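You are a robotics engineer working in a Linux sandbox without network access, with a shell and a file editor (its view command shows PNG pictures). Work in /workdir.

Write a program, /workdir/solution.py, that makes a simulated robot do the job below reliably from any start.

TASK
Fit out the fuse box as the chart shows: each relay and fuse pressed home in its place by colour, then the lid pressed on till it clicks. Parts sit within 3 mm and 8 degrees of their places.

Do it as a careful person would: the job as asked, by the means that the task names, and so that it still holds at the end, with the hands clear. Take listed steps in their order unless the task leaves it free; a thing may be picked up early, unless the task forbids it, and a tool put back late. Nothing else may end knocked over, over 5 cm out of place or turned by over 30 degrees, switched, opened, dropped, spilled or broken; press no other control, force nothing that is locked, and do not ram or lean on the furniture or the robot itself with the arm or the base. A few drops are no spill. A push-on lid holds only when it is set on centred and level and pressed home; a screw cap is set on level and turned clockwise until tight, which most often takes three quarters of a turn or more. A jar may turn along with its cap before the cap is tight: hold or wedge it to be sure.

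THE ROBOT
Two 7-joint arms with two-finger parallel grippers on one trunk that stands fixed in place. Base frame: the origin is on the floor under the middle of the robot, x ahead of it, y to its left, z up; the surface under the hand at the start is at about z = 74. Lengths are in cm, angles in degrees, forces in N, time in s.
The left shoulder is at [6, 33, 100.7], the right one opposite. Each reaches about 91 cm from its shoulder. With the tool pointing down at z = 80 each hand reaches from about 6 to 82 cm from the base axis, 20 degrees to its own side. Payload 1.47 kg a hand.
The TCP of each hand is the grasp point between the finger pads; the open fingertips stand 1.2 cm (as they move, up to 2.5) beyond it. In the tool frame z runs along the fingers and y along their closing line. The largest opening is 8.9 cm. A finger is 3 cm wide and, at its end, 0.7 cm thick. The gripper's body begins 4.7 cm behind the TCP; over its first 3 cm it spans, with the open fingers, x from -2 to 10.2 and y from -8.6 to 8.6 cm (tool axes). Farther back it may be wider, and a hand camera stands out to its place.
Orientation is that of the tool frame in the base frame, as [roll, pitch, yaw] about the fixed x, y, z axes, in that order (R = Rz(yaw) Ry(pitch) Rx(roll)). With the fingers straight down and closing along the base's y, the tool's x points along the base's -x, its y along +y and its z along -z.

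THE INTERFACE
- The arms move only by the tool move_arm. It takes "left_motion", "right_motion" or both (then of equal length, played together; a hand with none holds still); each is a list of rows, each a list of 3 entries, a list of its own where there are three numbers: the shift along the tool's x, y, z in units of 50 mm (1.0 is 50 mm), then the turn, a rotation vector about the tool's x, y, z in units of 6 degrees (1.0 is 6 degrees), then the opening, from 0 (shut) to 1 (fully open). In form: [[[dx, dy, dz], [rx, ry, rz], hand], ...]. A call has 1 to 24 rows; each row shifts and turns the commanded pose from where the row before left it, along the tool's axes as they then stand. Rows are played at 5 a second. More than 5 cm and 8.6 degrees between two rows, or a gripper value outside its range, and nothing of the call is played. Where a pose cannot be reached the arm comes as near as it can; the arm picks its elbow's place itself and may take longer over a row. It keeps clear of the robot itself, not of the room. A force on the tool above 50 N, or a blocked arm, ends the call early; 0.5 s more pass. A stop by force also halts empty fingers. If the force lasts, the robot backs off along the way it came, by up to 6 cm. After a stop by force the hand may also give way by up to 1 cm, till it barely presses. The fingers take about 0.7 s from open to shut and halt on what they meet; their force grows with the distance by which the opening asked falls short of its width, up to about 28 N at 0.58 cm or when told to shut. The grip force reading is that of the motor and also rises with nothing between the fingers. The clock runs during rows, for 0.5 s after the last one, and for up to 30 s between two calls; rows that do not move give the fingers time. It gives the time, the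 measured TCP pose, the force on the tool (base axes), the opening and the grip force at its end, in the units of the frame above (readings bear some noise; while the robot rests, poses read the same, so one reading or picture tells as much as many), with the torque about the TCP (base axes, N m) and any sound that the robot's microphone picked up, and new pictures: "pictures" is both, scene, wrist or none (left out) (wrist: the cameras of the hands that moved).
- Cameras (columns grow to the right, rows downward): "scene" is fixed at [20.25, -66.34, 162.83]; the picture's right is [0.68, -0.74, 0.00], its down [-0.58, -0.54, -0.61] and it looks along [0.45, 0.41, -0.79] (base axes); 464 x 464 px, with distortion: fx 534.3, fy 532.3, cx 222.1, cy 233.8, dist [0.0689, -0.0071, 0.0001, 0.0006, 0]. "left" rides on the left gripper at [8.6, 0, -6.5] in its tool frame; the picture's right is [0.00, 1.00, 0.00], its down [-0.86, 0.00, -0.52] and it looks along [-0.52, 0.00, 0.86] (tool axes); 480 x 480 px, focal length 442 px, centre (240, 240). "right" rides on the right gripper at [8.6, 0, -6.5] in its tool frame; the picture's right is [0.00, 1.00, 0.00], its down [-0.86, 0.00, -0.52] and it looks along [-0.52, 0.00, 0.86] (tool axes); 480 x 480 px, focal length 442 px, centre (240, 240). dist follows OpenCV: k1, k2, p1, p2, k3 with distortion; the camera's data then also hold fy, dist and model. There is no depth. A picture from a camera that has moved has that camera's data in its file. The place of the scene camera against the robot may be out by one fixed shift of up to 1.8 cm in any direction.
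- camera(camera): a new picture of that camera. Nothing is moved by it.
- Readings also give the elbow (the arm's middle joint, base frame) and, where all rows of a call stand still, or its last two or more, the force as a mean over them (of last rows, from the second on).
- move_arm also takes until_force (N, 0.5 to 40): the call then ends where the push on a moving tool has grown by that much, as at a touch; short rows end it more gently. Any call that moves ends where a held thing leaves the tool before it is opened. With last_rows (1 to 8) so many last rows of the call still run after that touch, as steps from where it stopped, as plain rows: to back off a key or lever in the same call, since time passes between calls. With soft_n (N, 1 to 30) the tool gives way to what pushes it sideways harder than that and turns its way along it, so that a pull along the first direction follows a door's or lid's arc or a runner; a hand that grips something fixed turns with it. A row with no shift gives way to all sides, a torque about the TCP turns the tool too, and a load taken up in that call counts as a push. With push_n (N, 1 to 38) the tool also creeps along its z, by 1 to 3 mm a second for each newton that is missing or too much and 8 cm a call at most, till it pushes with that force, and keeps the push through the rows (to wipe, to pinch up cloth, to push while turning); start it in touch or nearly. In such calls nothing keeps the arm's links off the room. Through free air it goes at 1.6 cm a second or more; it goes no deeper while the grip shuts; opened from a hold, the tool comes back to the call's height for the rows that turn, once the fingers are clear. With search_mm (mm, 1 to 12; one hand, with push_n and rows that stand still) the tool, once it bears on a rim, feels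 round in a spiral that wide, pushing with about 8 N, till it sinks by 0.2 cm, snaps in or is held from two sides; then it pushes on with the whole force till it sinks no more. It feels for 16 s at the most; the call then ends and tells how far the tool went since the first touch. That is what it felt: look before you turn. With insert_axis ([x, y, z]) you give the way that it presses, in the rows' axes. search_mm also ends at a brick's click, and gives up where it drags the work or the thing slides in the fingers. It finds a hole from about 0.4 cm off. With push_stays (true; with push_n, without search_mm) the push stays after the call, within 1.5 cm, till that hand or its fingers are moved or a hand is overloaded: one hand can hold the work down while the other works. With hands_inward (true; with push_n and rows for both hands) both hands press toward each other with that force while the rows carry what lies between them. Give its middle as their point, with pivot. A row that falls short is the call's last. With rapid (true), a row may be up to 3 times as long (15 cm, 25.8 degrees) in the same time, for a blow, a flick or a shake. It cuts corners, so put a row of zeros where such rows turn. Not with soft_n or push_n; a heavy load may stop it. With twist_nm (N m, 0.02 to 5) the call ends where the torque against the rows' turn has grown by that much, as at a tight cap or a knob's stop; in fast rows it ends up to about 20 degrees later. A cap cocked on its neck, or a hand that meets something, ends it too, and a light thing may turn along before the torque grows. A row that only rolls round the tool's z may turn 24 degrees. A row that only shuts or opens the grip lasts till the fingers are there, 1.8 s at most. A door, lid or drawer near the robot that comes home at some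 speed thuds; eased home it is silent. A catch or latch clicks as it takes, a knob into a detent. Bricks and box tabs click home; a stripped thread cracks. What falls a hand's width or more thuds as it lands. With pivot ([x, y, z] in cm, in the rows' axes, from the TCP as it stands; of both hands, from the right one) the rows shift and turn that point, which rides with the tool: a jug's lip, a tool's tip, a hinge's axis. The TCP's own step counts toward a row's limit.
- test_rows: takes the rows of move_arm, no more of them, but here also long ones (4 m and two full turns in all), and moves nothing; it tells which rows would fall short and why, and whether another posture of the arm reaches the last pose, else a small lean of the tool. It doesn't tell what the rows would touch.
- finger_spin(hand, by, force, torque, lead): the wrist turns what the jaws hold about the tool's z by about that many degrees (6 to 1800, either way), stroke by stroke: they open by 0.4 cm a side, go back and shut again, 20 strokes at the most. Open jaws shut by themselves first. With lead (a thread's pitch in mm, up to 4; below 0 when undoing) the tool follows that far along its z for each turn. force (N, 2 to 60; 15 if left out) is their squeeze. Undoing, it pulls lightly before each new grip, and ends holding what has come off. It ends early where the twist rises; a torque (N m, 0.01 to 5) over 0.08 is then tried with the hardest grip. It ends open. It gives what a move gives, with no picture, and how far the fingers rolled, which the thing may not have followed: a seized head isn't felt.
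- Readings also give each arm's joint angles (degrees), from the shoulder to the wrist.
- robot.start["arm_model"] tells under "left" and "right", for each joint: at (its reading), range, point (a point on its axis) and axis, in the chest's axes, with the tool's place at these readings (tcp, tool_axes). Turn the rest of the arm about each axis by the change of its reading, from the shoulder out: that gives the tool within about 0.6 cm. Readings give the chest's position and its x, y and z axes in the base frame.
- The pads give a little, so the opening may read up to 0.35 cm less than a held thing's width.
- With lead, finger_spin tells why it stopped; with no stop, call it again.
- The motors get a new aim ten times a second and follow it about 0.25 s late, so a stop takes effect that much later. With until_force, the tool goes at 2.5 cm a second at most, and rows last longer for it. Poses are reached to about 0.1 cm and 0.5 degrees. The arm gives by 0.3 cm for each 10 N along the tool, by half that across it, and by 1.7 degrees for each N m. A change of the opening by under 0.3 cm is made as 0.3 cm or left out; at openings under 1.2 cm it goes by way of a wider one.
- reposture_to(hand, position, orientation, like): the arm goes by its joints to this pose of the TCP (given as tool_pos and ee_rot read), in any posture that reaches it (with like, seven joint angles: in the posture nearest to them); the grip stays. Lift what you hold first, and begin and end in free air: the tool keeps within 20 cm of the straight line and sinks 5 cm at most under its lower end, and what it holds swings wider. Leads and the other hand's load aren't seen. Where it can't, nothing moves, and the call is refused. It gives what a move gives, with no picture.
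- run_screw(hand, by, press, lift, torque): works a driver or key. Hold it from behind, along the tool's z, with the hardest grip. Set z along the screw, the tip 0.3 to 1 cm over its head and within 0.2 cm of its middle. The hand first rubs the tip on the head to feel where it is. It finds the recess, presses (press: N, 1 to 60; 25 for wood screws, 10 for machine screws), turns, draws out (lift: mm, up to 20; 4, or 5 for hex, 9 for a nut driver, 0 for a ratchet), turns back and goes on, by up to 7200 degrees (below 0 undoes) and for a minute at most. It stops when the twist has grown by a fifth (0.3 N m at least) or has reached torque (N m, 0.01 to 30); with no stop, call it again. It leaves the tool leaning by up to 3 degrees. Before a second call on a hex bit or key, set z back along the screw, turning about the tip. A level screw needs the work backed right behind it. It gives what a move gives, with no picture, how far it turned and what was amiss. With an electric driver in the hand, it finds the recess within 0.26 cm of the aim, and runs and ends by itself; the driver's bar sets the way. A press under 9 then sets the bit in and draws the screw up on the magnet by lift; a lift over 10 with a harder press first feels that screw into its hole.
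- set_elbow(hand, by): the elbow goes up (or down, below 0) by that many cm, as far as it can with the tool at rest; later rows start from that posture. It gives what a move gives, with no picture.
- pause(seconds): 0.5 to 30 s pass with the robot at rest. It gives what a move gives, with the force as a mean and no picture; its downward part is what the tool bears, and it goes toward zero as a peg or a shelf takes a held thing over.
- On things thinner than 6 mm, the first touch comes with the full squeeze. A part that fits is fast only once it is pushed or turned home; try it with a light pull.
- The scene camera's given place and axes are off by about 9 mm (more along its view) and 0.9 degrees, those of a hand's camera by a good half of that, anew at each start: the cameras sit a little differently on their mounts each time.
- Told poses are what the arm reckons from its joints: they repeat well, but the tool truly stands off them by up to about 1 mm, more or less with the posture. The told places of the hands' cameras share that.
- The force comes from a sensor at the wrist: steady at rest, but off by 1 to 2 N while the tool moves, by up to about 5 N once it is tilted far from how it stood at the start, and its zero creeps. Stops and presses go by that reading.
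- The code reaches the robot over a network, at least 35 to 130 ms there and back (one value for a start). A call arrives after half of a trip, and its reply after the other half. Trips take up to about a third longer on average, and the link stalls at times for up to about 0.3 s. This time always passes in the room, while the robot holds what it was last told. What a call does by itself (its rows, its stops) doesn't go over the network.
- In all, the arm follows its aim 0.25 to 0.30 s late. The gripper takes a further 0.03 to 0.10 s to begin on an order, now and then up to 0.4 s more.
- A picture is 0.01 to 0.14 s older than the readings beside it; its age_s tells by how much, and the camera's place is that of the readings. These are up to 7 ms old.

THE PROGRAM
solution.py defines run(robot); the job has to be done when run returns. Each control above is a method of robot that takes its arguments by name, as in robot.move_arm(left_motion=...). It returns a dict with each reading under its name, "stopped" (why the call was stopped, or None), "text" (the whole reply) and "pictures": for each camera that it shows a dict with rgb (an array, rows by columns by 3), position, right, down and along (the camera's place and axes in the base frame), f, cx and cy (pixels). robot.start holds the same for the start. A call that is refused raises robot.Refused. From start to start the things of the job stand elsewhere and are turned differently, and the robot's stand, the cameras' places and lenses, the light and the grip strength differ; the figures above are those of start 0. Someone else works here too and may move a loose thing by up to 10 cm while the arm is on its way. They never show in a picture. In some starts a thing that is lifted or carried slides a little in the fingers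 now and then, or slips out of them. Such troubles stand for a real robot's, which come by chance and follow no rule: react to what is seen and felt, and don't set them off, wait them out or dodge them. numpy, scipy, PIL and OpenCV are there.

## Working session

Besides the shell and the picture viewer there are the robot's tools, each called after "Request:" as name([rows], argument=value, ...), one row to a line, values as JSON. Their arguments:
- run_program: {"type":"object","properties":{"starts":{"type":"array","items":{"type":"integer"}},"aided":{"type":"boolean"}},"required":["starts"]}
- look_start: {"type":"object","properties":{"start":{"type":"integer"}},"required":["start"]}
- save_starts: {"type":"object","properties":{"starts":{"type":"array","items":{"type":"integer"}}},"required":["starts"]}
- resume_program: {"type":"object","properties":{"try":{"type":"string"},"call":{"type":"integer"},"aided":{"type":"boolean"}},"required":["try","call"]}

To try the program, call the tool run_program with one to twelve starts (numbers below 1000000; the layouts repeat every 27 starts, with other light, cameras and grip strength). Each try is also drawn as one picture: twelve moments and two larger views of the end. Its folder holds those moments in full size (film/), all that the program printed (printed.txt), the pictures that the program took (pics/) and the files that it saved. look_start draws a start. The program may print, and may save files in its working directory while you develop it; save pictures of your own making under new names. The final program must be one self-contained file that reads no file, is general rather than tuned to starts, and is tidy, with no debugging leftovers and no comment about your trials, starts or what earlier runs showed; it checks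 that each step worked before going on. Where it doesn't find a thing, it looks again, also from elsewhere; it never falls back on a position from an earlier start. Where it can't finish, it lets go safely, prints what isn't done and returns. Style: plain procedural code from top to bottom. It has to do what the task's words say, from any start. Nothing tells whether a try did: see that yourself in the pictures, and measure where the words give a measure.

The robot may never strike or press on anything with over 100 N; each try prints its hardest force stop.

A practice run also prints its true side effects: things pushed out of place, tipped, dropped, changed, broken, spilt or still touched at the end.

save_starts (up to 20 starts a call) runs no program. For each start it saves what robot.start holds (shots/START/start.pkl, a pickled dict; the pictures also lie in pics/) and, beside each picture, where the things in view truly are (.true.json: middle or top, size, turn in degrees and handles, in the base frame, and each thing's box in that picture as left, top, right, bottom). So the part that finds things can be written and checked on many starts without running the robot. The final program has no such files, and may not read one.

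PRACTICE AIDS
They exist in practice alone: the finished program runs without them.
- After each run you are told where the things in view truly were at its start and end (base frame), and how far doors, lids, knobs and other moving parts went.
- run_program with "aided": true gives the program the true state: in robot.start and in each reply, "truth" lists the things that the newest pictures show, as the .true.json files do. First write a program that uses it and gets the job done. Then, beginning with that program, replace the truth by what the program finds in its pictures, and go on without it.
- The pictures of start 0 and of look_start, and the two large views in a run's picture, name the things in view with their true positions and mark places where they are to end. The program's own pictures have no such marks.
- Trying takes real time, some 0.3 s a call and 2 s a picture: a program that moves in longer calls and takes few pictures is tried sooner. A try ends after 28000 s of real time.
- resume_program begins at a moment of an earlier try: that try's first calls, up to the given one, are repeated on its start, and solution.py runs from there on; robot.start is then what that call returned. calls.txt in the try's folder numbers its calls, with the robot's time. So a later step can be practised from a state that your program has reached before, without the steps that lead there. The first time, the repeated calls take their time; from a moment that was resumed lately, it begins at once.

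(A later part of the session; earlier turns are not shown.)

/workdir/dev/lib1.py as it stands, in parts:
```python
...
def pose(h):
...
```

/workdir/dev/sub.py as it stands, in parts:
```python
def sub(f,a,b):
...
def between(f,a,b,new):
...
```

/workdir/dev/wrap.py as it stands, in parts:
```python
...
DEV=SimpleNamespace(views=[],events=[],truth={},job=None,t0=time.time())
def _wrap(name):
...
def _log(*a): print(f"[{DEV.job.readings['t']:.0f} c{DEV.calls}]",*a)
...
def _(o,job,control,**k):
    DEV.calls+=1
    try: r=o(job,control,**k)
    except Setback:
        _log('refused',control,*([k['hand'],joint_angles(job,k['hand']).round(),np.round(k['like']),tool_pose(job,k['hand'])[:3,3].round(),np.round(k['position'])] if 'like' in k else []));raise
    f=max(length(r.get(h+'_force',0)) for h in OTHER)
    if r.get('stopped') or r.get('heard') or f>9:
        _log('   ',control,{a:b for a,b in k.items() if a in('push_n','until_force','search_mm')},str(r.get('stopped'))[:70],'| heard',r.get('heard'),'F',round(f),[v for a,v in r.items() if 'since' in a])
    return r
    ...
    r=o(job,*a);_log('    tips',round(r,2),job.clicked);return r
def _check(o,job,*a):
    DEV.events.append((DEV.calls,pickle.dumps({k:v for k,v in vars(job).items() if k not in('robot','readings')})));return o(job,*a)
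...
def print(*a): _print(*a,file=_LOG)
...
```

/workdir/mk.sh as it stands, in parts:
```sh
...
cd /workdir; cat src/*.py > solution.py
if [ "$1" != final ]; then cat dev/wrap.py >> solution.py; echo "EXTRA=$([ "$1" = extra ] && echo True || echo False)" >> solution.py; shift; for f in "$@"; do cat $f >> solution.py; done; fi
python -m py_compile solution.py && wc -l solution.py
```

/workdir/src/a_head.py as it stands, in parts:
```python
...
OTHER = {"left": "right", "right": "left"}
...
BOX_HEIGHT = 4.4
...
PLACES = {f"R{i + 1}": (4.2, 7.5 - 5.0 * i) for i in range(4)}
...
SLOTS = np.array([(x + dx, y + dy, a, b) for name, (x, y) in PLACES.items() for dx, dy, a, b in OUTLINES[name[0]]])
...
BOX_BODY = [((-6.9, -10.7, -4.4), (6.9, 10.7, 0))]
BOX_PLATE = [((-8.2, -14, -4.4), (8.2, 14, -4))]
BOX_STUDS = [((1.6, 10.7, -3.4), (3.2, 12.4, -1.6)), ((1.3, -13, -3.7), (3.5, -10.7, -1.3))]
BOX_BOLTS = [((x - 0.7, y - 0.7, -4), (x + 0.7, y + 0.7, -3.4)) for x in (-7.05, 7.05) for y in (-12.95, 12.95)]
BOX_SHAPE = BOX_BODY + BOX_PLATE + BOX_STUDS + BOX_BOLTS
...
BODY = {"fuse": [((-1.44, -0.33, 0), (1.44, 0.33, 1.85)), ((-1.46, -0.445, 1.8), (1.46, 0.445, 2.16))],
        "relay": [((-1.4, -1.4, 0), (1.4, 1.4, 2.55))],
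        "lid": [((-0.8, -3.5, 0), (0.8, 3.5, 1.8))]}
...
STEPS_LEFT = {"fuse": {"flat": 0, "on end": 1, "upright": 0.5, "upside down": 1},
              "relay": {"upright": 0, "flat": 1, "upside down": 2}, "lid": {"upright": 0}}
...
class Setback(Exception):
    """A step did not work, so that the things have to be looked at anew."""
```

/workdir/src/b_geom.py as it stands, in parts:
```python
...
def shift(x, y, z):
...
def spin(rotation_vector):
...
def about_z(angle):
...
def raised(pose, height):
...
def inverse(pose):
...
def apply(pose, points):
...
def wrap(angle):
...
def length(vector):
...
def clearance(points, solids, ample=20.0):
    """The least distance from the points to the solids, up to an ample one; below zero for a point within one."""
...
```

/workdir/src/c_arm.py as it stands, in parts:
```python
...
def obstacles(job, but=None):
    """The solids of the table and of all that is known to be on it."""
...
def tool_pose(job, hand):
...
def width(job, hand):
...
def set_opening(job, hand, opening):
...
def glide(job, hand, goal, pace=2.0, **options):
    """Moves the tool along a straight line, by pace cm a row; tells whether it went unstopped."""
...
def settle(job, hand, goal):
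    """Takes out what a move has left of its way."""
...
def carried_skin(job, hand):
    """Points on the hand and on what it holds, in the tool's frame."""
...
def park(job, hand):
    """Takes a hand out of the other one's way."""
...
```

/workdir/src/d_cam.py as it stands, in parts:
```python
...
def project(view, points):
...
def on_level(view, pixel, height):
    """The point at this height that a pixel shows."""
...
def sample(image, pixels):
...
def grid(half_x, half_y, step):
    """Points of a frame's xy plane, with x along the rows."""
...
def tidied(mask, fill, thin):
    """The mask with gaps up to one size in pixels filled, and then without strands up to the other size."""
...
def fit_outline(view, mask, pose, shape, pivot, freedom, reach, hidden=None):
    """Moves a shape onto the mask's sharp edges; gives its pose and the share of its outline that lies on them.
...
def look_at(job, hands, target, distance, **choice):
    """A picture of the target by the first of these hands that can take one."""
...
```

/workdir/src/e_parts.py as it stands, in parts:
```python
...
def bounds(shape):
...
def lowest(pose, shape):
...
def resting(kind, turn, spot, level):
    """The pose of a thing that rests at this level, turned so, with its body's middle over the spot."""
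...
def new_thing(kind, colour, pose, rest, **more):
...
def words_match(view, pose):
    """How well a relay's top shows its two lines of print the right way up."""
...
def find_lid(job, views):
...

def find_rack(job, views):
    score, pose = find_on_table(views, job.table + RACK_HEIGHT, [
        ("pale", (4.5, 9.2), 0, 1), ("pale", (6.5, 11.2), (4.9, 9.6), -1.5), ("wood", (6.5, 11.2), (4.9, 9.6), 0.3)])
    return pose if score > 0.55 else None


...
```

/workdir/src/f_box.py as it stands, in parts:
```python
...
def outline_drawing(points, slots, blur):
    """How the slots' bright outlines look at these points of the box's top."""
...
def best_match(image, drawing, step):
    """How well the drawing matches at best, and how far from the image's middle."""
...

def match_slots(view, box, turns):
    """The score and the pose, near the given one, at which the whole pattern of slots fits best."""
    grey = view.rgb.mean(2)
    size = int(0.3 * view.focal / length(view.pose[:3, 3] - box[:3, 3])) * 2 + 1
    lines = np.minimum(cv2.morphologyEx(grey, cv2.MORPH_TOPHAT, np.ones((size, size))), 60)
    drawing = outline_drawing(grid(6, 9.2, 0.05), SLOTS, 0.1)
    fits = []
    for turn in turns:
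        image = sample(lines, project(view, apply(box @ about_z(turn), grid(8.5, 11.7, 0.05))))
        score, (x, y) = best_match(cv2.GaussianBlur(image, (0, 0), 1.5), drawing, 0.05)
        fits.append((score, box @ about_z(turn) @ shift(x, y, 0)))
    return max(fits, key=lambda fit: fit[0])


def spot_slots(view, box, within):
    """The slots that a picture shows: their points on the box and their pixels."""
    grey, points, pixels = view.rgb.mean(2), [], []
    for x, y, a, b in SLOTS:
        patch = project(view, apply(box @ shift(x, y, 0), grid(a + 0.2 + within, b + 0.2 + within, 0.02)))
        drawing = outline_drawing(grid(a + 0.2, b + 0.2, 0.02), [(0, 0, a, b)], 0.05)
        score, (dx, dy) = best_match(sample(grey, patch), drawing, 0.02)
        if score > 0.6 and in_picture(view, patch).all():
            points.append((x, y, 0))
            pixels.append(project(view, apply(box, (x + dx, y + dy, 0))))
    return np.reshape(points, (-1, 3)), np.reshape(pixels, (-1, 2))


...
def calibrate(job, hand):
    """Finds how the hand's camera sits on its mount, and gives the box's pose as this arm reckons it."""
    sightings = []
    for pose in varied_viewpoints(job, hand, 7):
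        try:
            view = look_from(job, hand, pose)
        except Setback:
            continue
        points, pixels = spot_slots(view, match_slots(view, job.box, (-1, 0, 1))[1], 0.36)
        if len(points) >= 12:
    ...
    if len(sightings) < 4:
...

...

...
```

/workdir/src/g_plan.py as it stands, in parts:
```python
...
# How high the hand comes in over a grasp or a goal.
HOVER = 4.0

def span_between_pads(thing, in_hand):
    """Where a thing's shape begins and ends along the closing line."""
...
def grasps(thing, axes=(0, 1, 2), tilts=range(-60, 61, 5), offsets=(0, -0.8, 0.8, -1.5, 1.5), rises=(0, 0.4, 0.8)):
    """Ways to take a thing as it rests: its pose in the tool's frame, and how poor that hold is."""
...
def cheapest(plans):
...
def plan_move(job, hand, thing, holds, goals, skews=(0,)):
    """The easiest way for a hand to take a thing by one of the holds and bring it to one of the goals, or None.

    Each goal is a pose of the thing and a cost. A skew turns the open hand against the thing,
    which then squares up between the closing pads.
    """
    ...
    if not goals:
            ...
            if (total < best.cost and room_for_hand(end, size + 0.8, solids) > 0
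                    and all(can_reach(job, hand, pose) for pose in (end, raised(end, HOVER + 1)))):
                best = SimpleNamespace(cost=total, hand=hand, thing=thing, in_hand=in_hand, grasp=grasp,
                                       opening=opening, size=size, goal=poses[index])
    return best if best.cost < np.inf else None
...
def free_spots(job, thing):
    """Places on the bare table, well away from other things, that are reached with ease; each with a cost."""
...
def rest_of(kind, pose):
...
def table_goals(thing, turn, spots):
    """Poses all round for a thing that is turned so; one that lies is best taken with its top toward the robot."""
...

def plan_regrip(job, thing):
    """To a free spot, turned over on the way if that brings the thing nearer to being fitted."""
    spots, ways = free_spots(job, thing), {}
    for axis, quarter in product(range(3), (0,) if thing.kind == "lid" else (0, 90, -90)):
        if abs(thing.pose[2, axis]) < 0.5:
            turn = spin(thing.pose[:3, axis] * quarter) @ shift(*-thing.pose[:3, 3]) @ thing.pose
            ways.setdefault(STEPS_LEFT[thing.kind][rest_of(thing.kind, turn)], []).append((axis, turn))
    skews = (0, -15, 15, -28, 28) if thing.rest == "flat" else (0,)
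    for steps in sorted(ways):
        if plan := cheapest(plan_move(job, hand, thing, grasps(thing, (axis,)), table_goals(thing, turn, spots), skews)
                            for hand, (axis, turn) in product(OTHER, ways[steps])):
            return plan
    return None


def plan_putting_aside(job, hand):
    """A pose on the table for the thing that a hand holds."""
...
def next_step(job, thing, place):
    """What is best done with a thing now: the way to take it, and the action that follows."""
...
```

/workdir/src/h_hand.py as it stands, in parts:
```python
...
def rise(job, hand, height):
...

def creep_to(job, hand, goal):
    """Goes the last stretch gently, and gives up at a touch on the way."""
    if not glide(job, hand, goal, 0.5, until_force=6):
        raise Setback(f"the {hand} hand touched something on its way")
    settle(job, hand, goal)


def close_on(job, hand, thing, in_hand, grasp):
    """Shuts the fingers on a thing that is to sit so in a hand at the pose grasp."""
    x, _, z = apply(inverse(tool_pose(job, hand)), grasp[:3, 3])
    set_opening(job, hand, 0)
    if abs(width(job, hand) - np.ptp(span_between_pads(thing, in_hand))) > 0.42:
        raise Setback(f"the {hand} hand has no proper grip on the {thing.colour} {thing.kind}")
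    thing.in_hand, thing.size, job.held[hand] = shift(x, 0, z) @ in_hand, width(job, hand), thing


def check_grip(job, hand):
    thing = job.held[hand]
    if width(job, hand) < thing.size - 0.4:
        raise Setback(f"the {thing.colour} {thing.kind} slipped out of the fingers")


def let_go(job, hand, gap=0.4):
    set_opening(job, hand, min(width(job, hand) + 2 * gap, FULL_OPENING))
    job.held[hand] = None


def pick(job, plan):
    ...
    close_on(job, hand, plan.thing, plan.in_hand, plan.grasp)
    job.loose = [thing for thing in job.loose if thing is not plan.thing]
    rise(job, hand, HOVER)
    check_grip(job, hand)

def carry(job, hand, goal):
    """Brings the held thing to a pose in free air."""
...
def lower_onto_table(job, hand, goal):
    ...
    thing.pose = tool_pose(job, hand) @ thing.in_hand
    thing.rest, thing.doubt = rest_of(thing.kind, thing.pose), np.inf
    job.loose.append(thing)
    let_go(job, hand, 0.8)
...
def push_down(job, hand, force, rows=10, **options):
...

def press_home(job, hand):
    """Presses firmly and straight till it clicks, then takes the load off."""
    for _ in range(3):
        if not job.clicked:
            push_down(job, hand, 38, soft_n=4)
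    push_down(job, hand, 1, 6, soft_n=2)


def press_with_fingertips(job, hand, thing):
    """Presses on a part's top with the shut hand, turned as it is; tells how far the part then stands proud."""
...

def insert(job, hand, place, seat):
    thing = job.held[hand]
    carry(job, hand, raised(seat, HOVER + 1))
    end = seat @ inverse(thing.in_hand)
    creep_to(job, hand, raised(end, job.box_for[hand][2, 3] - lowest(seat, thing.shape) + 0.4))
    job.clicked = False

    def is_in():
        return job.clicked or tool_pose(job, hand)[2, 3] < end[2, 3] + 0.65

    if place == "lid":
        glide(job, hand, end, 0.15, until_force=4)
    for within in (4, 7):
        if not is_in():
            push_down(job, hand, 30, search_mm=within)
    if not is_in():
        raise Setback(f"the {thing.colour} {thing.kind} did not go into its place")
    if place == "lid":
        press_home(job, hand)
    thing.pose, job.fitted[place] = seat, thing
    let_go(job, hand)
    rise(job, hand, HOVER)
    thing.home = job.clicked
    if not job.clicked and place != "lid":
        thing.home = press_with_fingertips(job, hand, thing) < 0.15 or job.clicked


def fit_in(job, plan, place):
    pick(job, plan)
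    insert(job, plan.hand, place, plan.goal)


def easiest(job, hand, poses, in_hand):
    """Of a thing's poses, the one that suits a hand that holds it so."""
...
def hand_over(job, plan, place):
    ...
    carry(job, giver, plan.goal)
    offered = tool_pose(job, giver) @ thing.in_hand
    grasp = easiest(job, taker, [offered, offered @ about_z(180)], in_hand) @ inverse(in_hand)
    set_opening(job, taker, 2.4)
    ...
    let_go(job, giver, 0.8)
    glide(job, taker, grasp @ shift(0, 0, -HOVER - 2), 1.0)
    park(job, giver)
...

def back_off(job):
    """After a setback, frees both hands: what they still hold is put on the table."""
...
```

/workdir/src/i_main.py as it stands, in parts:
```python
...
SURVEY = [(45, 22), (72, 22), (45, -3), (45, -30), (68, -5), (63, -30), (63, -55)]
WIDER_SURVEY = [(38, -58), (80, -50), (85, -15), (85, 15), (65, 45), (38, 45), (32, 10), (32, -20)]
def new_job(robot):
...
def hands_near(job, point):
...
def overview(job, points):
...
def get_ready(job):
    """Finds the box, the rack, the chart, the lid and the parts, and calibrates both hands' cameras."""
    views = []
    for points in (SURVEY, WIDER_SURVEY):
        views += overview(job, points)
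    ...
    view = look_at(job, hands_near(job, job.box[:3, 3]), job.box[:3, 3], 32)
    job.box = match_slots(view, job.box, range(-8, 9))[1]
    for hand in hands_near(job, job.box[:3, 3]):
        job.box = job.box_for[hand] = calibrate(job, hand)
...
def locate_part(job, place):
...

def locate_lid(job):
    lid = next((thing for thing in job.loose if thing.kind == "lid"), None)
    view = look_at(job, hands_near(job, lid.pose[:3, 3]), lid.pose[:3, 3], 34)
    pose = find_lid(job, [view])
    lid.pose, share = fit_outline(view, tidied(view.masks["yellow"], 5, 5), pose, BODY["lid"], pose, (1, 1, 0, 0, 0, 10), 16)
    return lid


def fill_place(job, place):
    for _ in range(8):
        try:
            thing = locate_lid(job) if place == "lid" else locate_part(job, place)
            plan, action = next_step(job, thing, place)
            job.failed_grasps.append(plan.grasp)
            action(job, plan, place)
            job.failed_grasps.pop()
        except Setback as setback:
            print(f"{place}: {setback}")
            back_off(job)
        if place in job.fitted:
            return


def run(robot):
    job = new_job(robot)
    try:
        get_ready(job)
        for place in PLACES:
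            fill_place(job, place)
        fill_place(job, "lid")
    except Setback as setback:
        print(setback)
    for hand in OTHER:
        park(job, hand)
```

View /workdir/v/a.png

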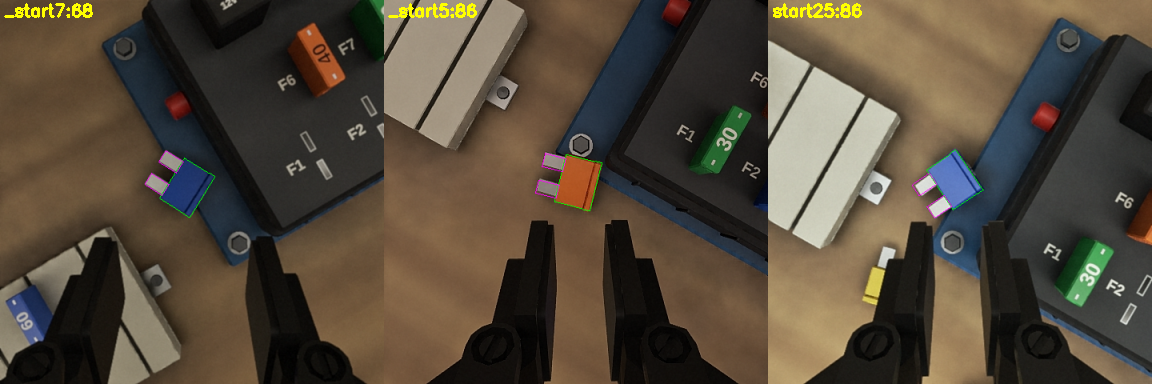

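```bash
cd /workdir/dev && cat > e1.py <<'E'
from sub import *
sub('src/a_head.py','(8.2, 14, -4))]','(8.2, 14, -3.8))]')
sub('src/a_head.py','y - 0.7, -4), (x + 0.7, y + 0.7, -3.4))','y - 0.7, -3.8), (x + 0.7, y + 0.7, -3.2))')
# depth search
between('src/f_box.py','def match_slots','def spot_slots','''def match_slots(view, box, turns):
    """The pose, near the given one, at which the whole pattern of slots fits a picture best."""
    grey = view.rgb.mean(2)
    size = int(0.3 * view.focal / length(view.pose[:3, 3] - box[:3, 3])) * 2 + 1
    lines = np.minimum(cv2.morphologyEx(grey, cv2.MORPH_TOPHAT, np.ones((size, size))), 60)
    drawing = outline_drawing(grid(6, 9.2, 0.05), SLOTS, 0.1)
    fits = []
    for turn, farther in product(turns, np.arange(-2.4, 2.5, 0.6)):
        guess = shift(*farther * view.pose[:3, 2]) @ box @ about_z(turn)
        image = sample(lines, project(view, apply(guess, grid(8.5, 11.7, 0.05))))
        score, (x, y) = best_match(cv2.GaussianBlur(image, (0, 0), 1.5), drawing, 0.05)
        fits.append((score, guess @ shift(x, y, 0)))
    return max(fits, key=lambda fit: fit[0])[1]


''')
sub('src/f_box.py','match_slots(view, job.box, (-1, 0, 1))[1], 0.36','match_slots(view, job.box, (-1.5, 0, 1.5)), 0.36')
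sub('src/i_main.py','''    job.box = match_slots(view, job.box, range(-8, 9))[1]
''','''    job.box = match_slots(view, job.box, np.arange(-7.5, 8, 1.5))
    job.box[2, 3] = job.table + BOX_HEIGHT
''')
# one hover height
sub('src/g_plan.py','HOVER = 4.0','HOVER = 4.8')
sub('src/g_plan.py','raised(end, HOVER + 1)','raised(end, HOVER)')
sub('src/h_hand.py','raised(seat, HOVER + 1)','raised(seat, HOVER)')
sub('src/h_hand.py','-HOVER - 2','-HOVER - 1')
# skews only for moving a thing as it lies
sub('src/g_plan.py','''A skew turns the open hand against the thing,
    which then squares up between the closing pads.''','''A skew turns the open hand against the thing,
    which may then square up between the closing pads.''')
sub('src/g_plan.py','opening=opening, size=size, goal=poses[index])','opening=opening, goal=poses[index])')
between('src/g_plan.py','def plan_regrip','def plan_putting_aside','''def plan_regrip(job, thing):
    """To a free spot, turned over on the way if that brings the thing nearer to being fitted."""
    spots, ways = free_spots(job, thing), {}
    for axis, quarter in product(range(3), (0,) if thing.kind == "lid" else (0, 90, -90)):
        if abs(thing.pose[2, axis]) < 0.5:
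            turn = spin(thing.pose[:3, axis] * quarter) @ shift(*-thing.pose[:3, 3]) @ thing.pose
            skews = (0, -15, 15, -28, 28) if thing.rest == "flat" and not quarter else (0,)
            ways.setdefault(STEPS_LEFT[thing.kind][rest_of(thing.kind, turn)], []).append((axis, turn, skews))
    for steps in sorted(ways):
        if plan := cheapest(plan_move(job, hand, thing, grasps(thing, (axis,)), table_goals(thing, turn, spots), skews)
                            for hand, (axis, turn, skews) in product(OTHER, ways[steps])):
            return plan
    return None


''')
between('src/h_hand.py','def close_on','def let_go','''def close_on(job, hand, thing, in_hand, grasp):
    """Shuts the fingers on a thing that is to sit so in a hand at the pose grasp."""
    x, _, z = apply(inverse(tool_pose(job, hand)), grasp[:3, 3])
    square, skewed = (np.ptp(span_between_pads(thing, pose)) for pose in (in_hand, inverse(grasp) @ thing.pose))
    set_opening(job, hand, 0)
    if not square - 0.42 < width(job, hand) < skewed + 0.42:
        raise Setback(f"the {hand} hand has no proper grip on the {thing.colour} {thing.kind}")
    thing.in_hand, thing.size, job.held[hand] = shift(x, 0, z) @ in_hand, min(square, width(job, hand)), thing


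def has_lost_grip(job, hand):
    return width(job, hand) < job.held[hand].size - 0.4


def check_grip(job, hand):
    if has_lost_grip(job, hand):
        raise Setback(f"the {job.held[hand].kind} slipped out of the {hand} hand")


''')
between('src/h_hand.py','def press_home','def press_with_fingertips','''def press_home(job, hand):
    """Presses straight down, harder by small steps, till it clicks; then takes the load off."""
    for force in (10, 17, 22, 26, 29, 32, 34, 36, 38, 38, 38):
        if not job.clicked:
            push_down(job, hand, force, 5, soft_n=4)
    push_down(job, hand, 1, 6, soft_n=2)


''')
between('src/h_hand.py','def insert','def fit_in','''def insert(job, hand, place, seat):
    """Sets the held thing into its place and presses it home."""
    thing = job.held[hand]
    carry(job, hand, raised(seat, HOVER))
    end = seat @ inverse(thing.in_hand)
    creep_to(job, hand, raised(end, job.box_for[hand][2, 3] - lowest(seat, thing.shape) + 0.7))
    check_grip(job, hand)
    job.clicked = False

    def has_entered():
        return job.clicked or tool_pose(job, hand)[2, 3] < end[2, 3] + 0.8

    if place == "lid":
        glide(job, hand, end, 0.15, until_force=4)
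    for within in (4, 7):
        if not has_entered():
            push_down(job, hand, 30, search_mm=within)
    if not has_entered():
        raise Setback(f"the {thing.colour} {thing.kind} did not go into its place")
    if place == "lid":
        press_home(job, hand)
        if not job.clicked:
            raise Setback("the lid did not click")
    thing.pose, thing.rest = seat, "upright"
    let_go(job, hand)
    job.loose.append(thing)
    rise(job, hand, HOVER)
    if not job.clicked and abs(press_with_fingertips(job, hand, thing)) > 0.2 and not job.clicked:
        raise Setback(f"the {thing.colour} {thing.kind} did not go home")
    job.fitted[place] = job.loose.pop()


''')
sub('src/h_hand.py','''    offered = tool_pose(job, giver) @ thing.in_hand
    grasp = easiest(job, taker, [offered, offered @ about_z(180)], in_hand) @ inverse(in_hand)''','''    thing.pose = tool_pose(job, giver) @ thing.in_hand
    grasp = easiest(job, taker, [thing.pose, thing.pose @ about_z(180)], in_hand) @ inverse(in_hand)''')
sub('src/h_hand.py','''    thing.rest, thing.doubt = rest_of(thing.kind, thing.pose), np.inf
''','''    thing.rest = rest_of(thing.kind, thing.pose)
''')
sub('src/h_hand.py','''    job.loose = [thing for thing in job.loose if thing is not plan.thing]
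''','''    job.loose = [thing for thing in job.loose if thing is not plan.thing]
    plan.thing.doubt = np.inf
''')
between('src/h_hand.py','def back_off',None,'''def free_hands(job):
    """Gets both hands clear and empty: what they still hold is put on the table."""
    for hand in OTHER:
        thing = job.held[hand]
        if thing and has_lost_grip(job, hand):
            thing.pose = resting(thing.kind, np.eye(4), tool_pose(job, hand)[:3, 3], job.table)
            job.loose.append(thing)
            job.held[hand] = None
        if job.opening[hand] == 0 and not job.held[hand]:
            let_go(job, hand)
    for hand in sorted(OTHER, key=lambda hand: bool(job.held[hand])):
        if length((tool_pose(job, hand) - tool_pose(job, OTHER[hand]))[:3, 3]) < 7:
            glide(job, hand, tool_pose(job, hand) @ shift(0, 0, -HOVER - 1), 1.0)
        elif clearance(apply(tool_pose(job, hand), carried_skin(job, hand)), obstacles(job)) < 2:
            rise(job, hand, HOVER)
    for hand in OTHER:
        if job.held[hand]:
            park(job, OTHER[hand])
            lower_onto_table(job, hand, plan_putting_aside(job, hand))


''')
E
python e1.py; cat mock.py; cat t2.py | head -40
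```

```text
import env,time
from env import *
from t2 import truejob,CH
class Robot:
    class Refused(Exception): pass
    def __init__(s,job): s.job=job;s.n=0;s.q=[]
    def put(s,h,q,pose):
        return {h+'_tool_pos':pose[:3,3],h+'_ee_rot':Rotation.from_matrix(pose[:3,:3]).as_euler('xyz',degrees=True),h+'_joint angles':q,'stopped':None}
    def reposture_to(s,hand,position,orientation,like):
        s.n+=1;s.q.append((hand,np.array(like)));return s.put(hand,like,chain(s.job,hand,np.array(like))[0])
    def move_arm(s,left_motion=None,right_motion=None,**k):
        h='left' if left_motion else 'right';p=tool_pose(s.job,h)
        for m,t,g in left_motion or right_motion: p=p@shift(*np.multiply(m,5))@spin(np.multiply(t,6))
        q=posture(s.job,h,p)
        if q is None: print('   no IK',h,p[:3,3]);q=joint_angles(s.job,h)
        r=s.put(h,q,p);r[h+'_width']=g*8.9 or (s.size if not s.job.held[h] else width(s.job,h))
        if 'push_n' in k: r['heard']='snap'
        return r
co=env.close_on
def close_on(job,hand,thing,in_hand,grasp): job.robot.size=np.ptp(span_between_pads(thing,in_hand));co(job,hand,thing,in_hand,grasp)
env.close_on=close_on;env.take_picture=lambda job,h:None;env.check_hold=lambda *a,**k:None;env.note_hold=lambda *a,**k:None
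def lp(job,place):
    t=candidates(job,place)[0];look_at(job,hands_near(job,spot_of(t)),spot_of(t),34 if place=='lid' else 21)
    if t.rest!='upright' or t.kind=='relay': t.pose=raised(t.pose,max(0,74-lowest(t.pose,t.shape)))
    return t
env.locate_part=lp;env.locate_lid=lambda job:lp(job,'lid')
for i in map(int,sys.argv[1:]):
    t0=time.time();R=Robot(None);R.start=pickle.load(open(f'/workdir/shots/{i}/start.pkl','rb'))
    job=R.job=new_job(R);vars(job).update(vars(truejob(i)));job.colours=CH
    for p in CH:
        if candidates(job,p): fill_place(job,p)
    W=np.array([chain(job,h,q)[1][5] for h,q in R.q]);Q=np.array([q for h,q in R.q])
    print(i,len(job.fitted),'swings',R.n,'t',round(time.time()-t0),'wrist r min',np.hypot(W[:,0],W[:,1]).min().round(),Q.min(0).round(),Q.max(0).round(),flush=True)
from env import *
from truth import truth
import time


def truejob(i):
    s=pickle.load(open(f'/workdir/shots/{i}/start.pkl','rb'));T=truth(i)
    job=mkjob();job.arm_model=s['arm_model'];job.chest=shift(*s['chest position']);job.failed_grasps=[]
    if i==25: T=load()[25]['truth']
    pur=[t for t in T if 'purple' in t['name']][0]['centre']
    job.box=shift(pur[0]+4.2,pur[1]-32.1,78.4);job.box_for={h:job.box for h in OTHER};job.rack=job.box@shift(-6.5,28.5,-2.7)
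    for t in T:
        w=t['name'].split();c=np.array(t['centre'])
        if w[-1]=='chart': job.chart=shift(*c[:2],74)@about_z(t['yaw']+90)@shift(-10.1,0,0)@about_y(-60.5)
        elif w[-1]=='lid': job.loose.append(new_thing('lid','black',shift(*c[:2],78.4)@about_z(t['yaw']+90),'upright'))
        elif w[-1] in('fuse','relay'):
            rest='upright' if t['tilt']<20 else 'flat';R=about_z(t['yaw']-90)@RESTS[w[-1]][rest][0]
            p=shift(*c)@R@shift(*-np.mean(bounds(BODY[w[-1]]+BELOW[w[-1]]),0))
            if rest=='flat':
                sp=apply(p,middle_of(w[-1]));p=resting(w[-1],R,sp,74.4 if is_over(sp,job.box,BOX_PLATE) else 74)
            job.loose.append(new_thing(w[-1],w[0],p,rest))
    return job
CH=dict(zip(list(PLACES)+['lid'],'black grey white brown orange green blue yellow green blue yellow red orange black'.split()))
if __name__=='__main__':
  for i in map(int,sys.argv[1:]):
    job=truejob(i);out=[];t0=time.time()
    for place,col in CH.items():
        c=[t for t in job.loose if t.kind==kind_at(place) and t.colour==col]
        if not c: out.append(place+':?');continue
        th=c[0];o=place+':'
        for k in range(5):
            try: p,a=next_step(job,th,place)
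            except Setback: o+=f'XXX{spot_of(th)}';break
            o+=(a.__name__[0] if p.hand=='left' else a.__name__[0].upper())+(f'{p.cost:.0f}' if p.cost>{'s':6,'h':5,'f':2.5}[a.__name__[0]] else '')
            if a is set_down: th.pose=p.goal;th.rest=rest_of(th.kind,th.pose)
            else:
                th.pose=seats(job,'right',place)[0];job.loose=[t for t in job.loose if t is not th];job.fitted[place]=th;break
        out.append(o)
    print(i,job.box[:2,3],' '.join(out),round(time.time()-t0),flush=True)
```

```bash
cd /workdir/dev && cat > e2.py <<'E'
from sub import *
between('src/h_hand.py','def creep_to','def close_on','''def creep_to(job, hand, goal):
    """Goes the last stretch gently; a touch just short of the goal will do, an earlier one is a setback."""
    if glide(job, hand, goal, 0.5, until_force=6):
        settle(job, hand, goal)
    elif length((tool_pose(job, hand) - goal)[:3, 3]) < 0.4:
        glide(job, hand, tool_pose(job, hand) @ shift(0, 0, -0.1))
    else:
        raise Setback(f"the {hand} hand touched something on its way")


''')
sub('src/e_parts.py','def find_rack','''def fit_lid(job, view):
    """The lid as its handle shows it from close by, or None; a handle that looks larger lies higher."""
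    rough, handle = find_lid(job, [view]), tidied(view.masks["yellow"], 5, 5)
    if rough is None:
        return None
    fits = []
    for lift in range(9):
        pose = rough.copy()
        pose[:3, 3] = on_level(view, project(view, rough[:3, 3]), rough[2, 3] + lift)
        pose, share = fit_outline(view, handle, pose, BODY["lid"], pose, (1, 1, 0, 0, 0, 10), 16)
        fits.append((share + 0.1 * (lift == 0), lift, pose))
    share, lift, pose = max(fits, key=lambda fit: fit[0])
    return new_thing("lid", "black", pose, "askew" if lift else "upright", family=None) if share > 0.4 else None


def find_rack''')
sub('src/i_main.py','''    views = []
    for points in (SURVEY''','''    views, job.loose = [], []
    for points in (SURVEY''')
between('src/i_main.py','def locate_lid',None,'''def locate_lid(job):
    """The lid as it is seen from close by just now."""
    known = next((thing.pose for thing in job.loose if thing.kind == "lid"), None)
    for points in ([], SURVEY, WIDER_SURVEY):
        pose = find_lid(job, overview(job, points)) if points else known
        if pose is not None:
            spot = np.r_[pose[:2, 3], job.table + BOX_HEIGHT]
            if lid := fit_lid(job, look_at(job, hands_near(job, spot), spot, 34)):
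                job.loose = [thing for thing in job.loose if thing.kind != "lid"] + [lid]
                return lid
    raise Setback("the lid cannot be found")


def work_on(job, place):
    """Takes the thing for a place one step nearer to being fitted."""
    thing = locate_lid(job) if place == "lid" else locate_part(job, place)
    plan, action = next_step(job, thing, place)
    job.failed_grasps.append(plan.grasp)
    action(job, plan, place)
    job.failed_grasps.pop()


def stands_in_place(view, part):
    """Whether a picture shows a fuse's colour, or a relay's words the right way up, where its top should be."""
    if part.kind == "relay":
        return words_match(view, part.pose) > 0.3
    top = project(view, apply(part.pose @ shift(0, 0, bounds(BODY["fuse"])[1][2]), grid(1.3, 0.35, 0.05)))
    return sample(view.masks[part.family].astype(np.float32), top).mean() > 0.25


def inspect_box(job):
    """Takes the parts that are not seen in their places off the list of fitted ones."""
    unseen, middle = list(job.fitted), job.box[:3, 3]
    for slants in ((0, 12, 24), (24, 36), (12, 36)):
        if unseen:
            view = look_at(job, hands_near(job, middle), middle, 26, slants=slants, toward=0 if slants[0] else None)
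            unseen = [place for place in unseen if not stands_in_place(view, job.fitted[place])]
    for place in unseen:
        print(f"{place}: the part is not seen in its place")
        job.loose.append(job.fitted.pop(place))


def withdraw(job):
    for hand in OTHER:
        park(job, hand)


def attempt(job, step, *arguments):
    """Does a step with free hands, and tells whether it worked."""
    try:
        free_hands(job)
        step(job, *arguments)
    except Setback as setback:
        print(*arguments, setback, sep=": ")
        return False
    return True


def fill_place(job, place):
    for _ in range(9):
        if place not in job.fitted:
            attempt(job, work_on, place)


def run(robot):
    job = new_job(robot)
    if any(attempt(job, get_ready) for _ in range(3)):
        for _ in range(3):
            for place in PLACES:
                fill_place(job, place)
            if attempt(job, inspect_box) and all(place in job.fitted for place in PLACES):
                fill_place(job, "lid")
                break
    if not any(attempt(job, withdraw) for _ in range(3)):
        for hand in OTHER:
            if job.held[hand]:
                glide(job, hand, raised(tool_pose(job, hand), -30), 0.4, until_force=4)
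                let_go(job, hand, 0.8)
                rise(job, hand, HOVER)
    undone = [place for place in (*PLACES, "lid") if place not in job.fitted]
    print("Not fitted: " + ", ".join(undone) if undone else "The fuse box is fitted out and its lid is on.")
''')
sub('dev/wrap.py','def _check(o,job,*a):','''@_wrap('stands_in_place')
def _(o,view,part):
    r=o(view,part)
    DEV.scores.append(round(words_match(view,part.pose) if part.kind=='relay' else float(sample(view.masks[part.family].astype(np.float32),project(view, apply(part.pose @ shift(0, 0, 2.16), grid(1.3, 0.35, 0.05)))).mean()),2));return r
@_wrap('inspect_box')
def _(o,job):
    DEV.scores=[];o(job);_log('inspect',min(DEV.scores[:4]),min(DEV.scores[4:]),len(DEV.scores),f'v{len(DEV.views)-1}')
def _check(o,job,*a):''')
sub('dev/wrap.py',"if r.get('stopped') or r.get('heard') or f>9:","if r.get('stopped') or r.get('heard') or f>max(9,k.get('push_n',0)+5):")
sub('dev/t2.py','74.4 if','74.6 if')
E
python e2.py && python mock.py 2 25 && cd .. && ./mk.sh extra
```

```text
2 14 swings 150 t 51 wrist r min 32.0 [ -19.  -24.  -45.   45.  -61.  -10. -157.] [ 68.  65.  44. 146. 108. 106. 116.]
25 14 swings 155 t 64 wrist r min 25.0 [ -22.  -25.  -43.   47. -123.  -34. -150.] [ 89.  67.  23. 146. 119. 102. 148.]
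1619 solution.py
```

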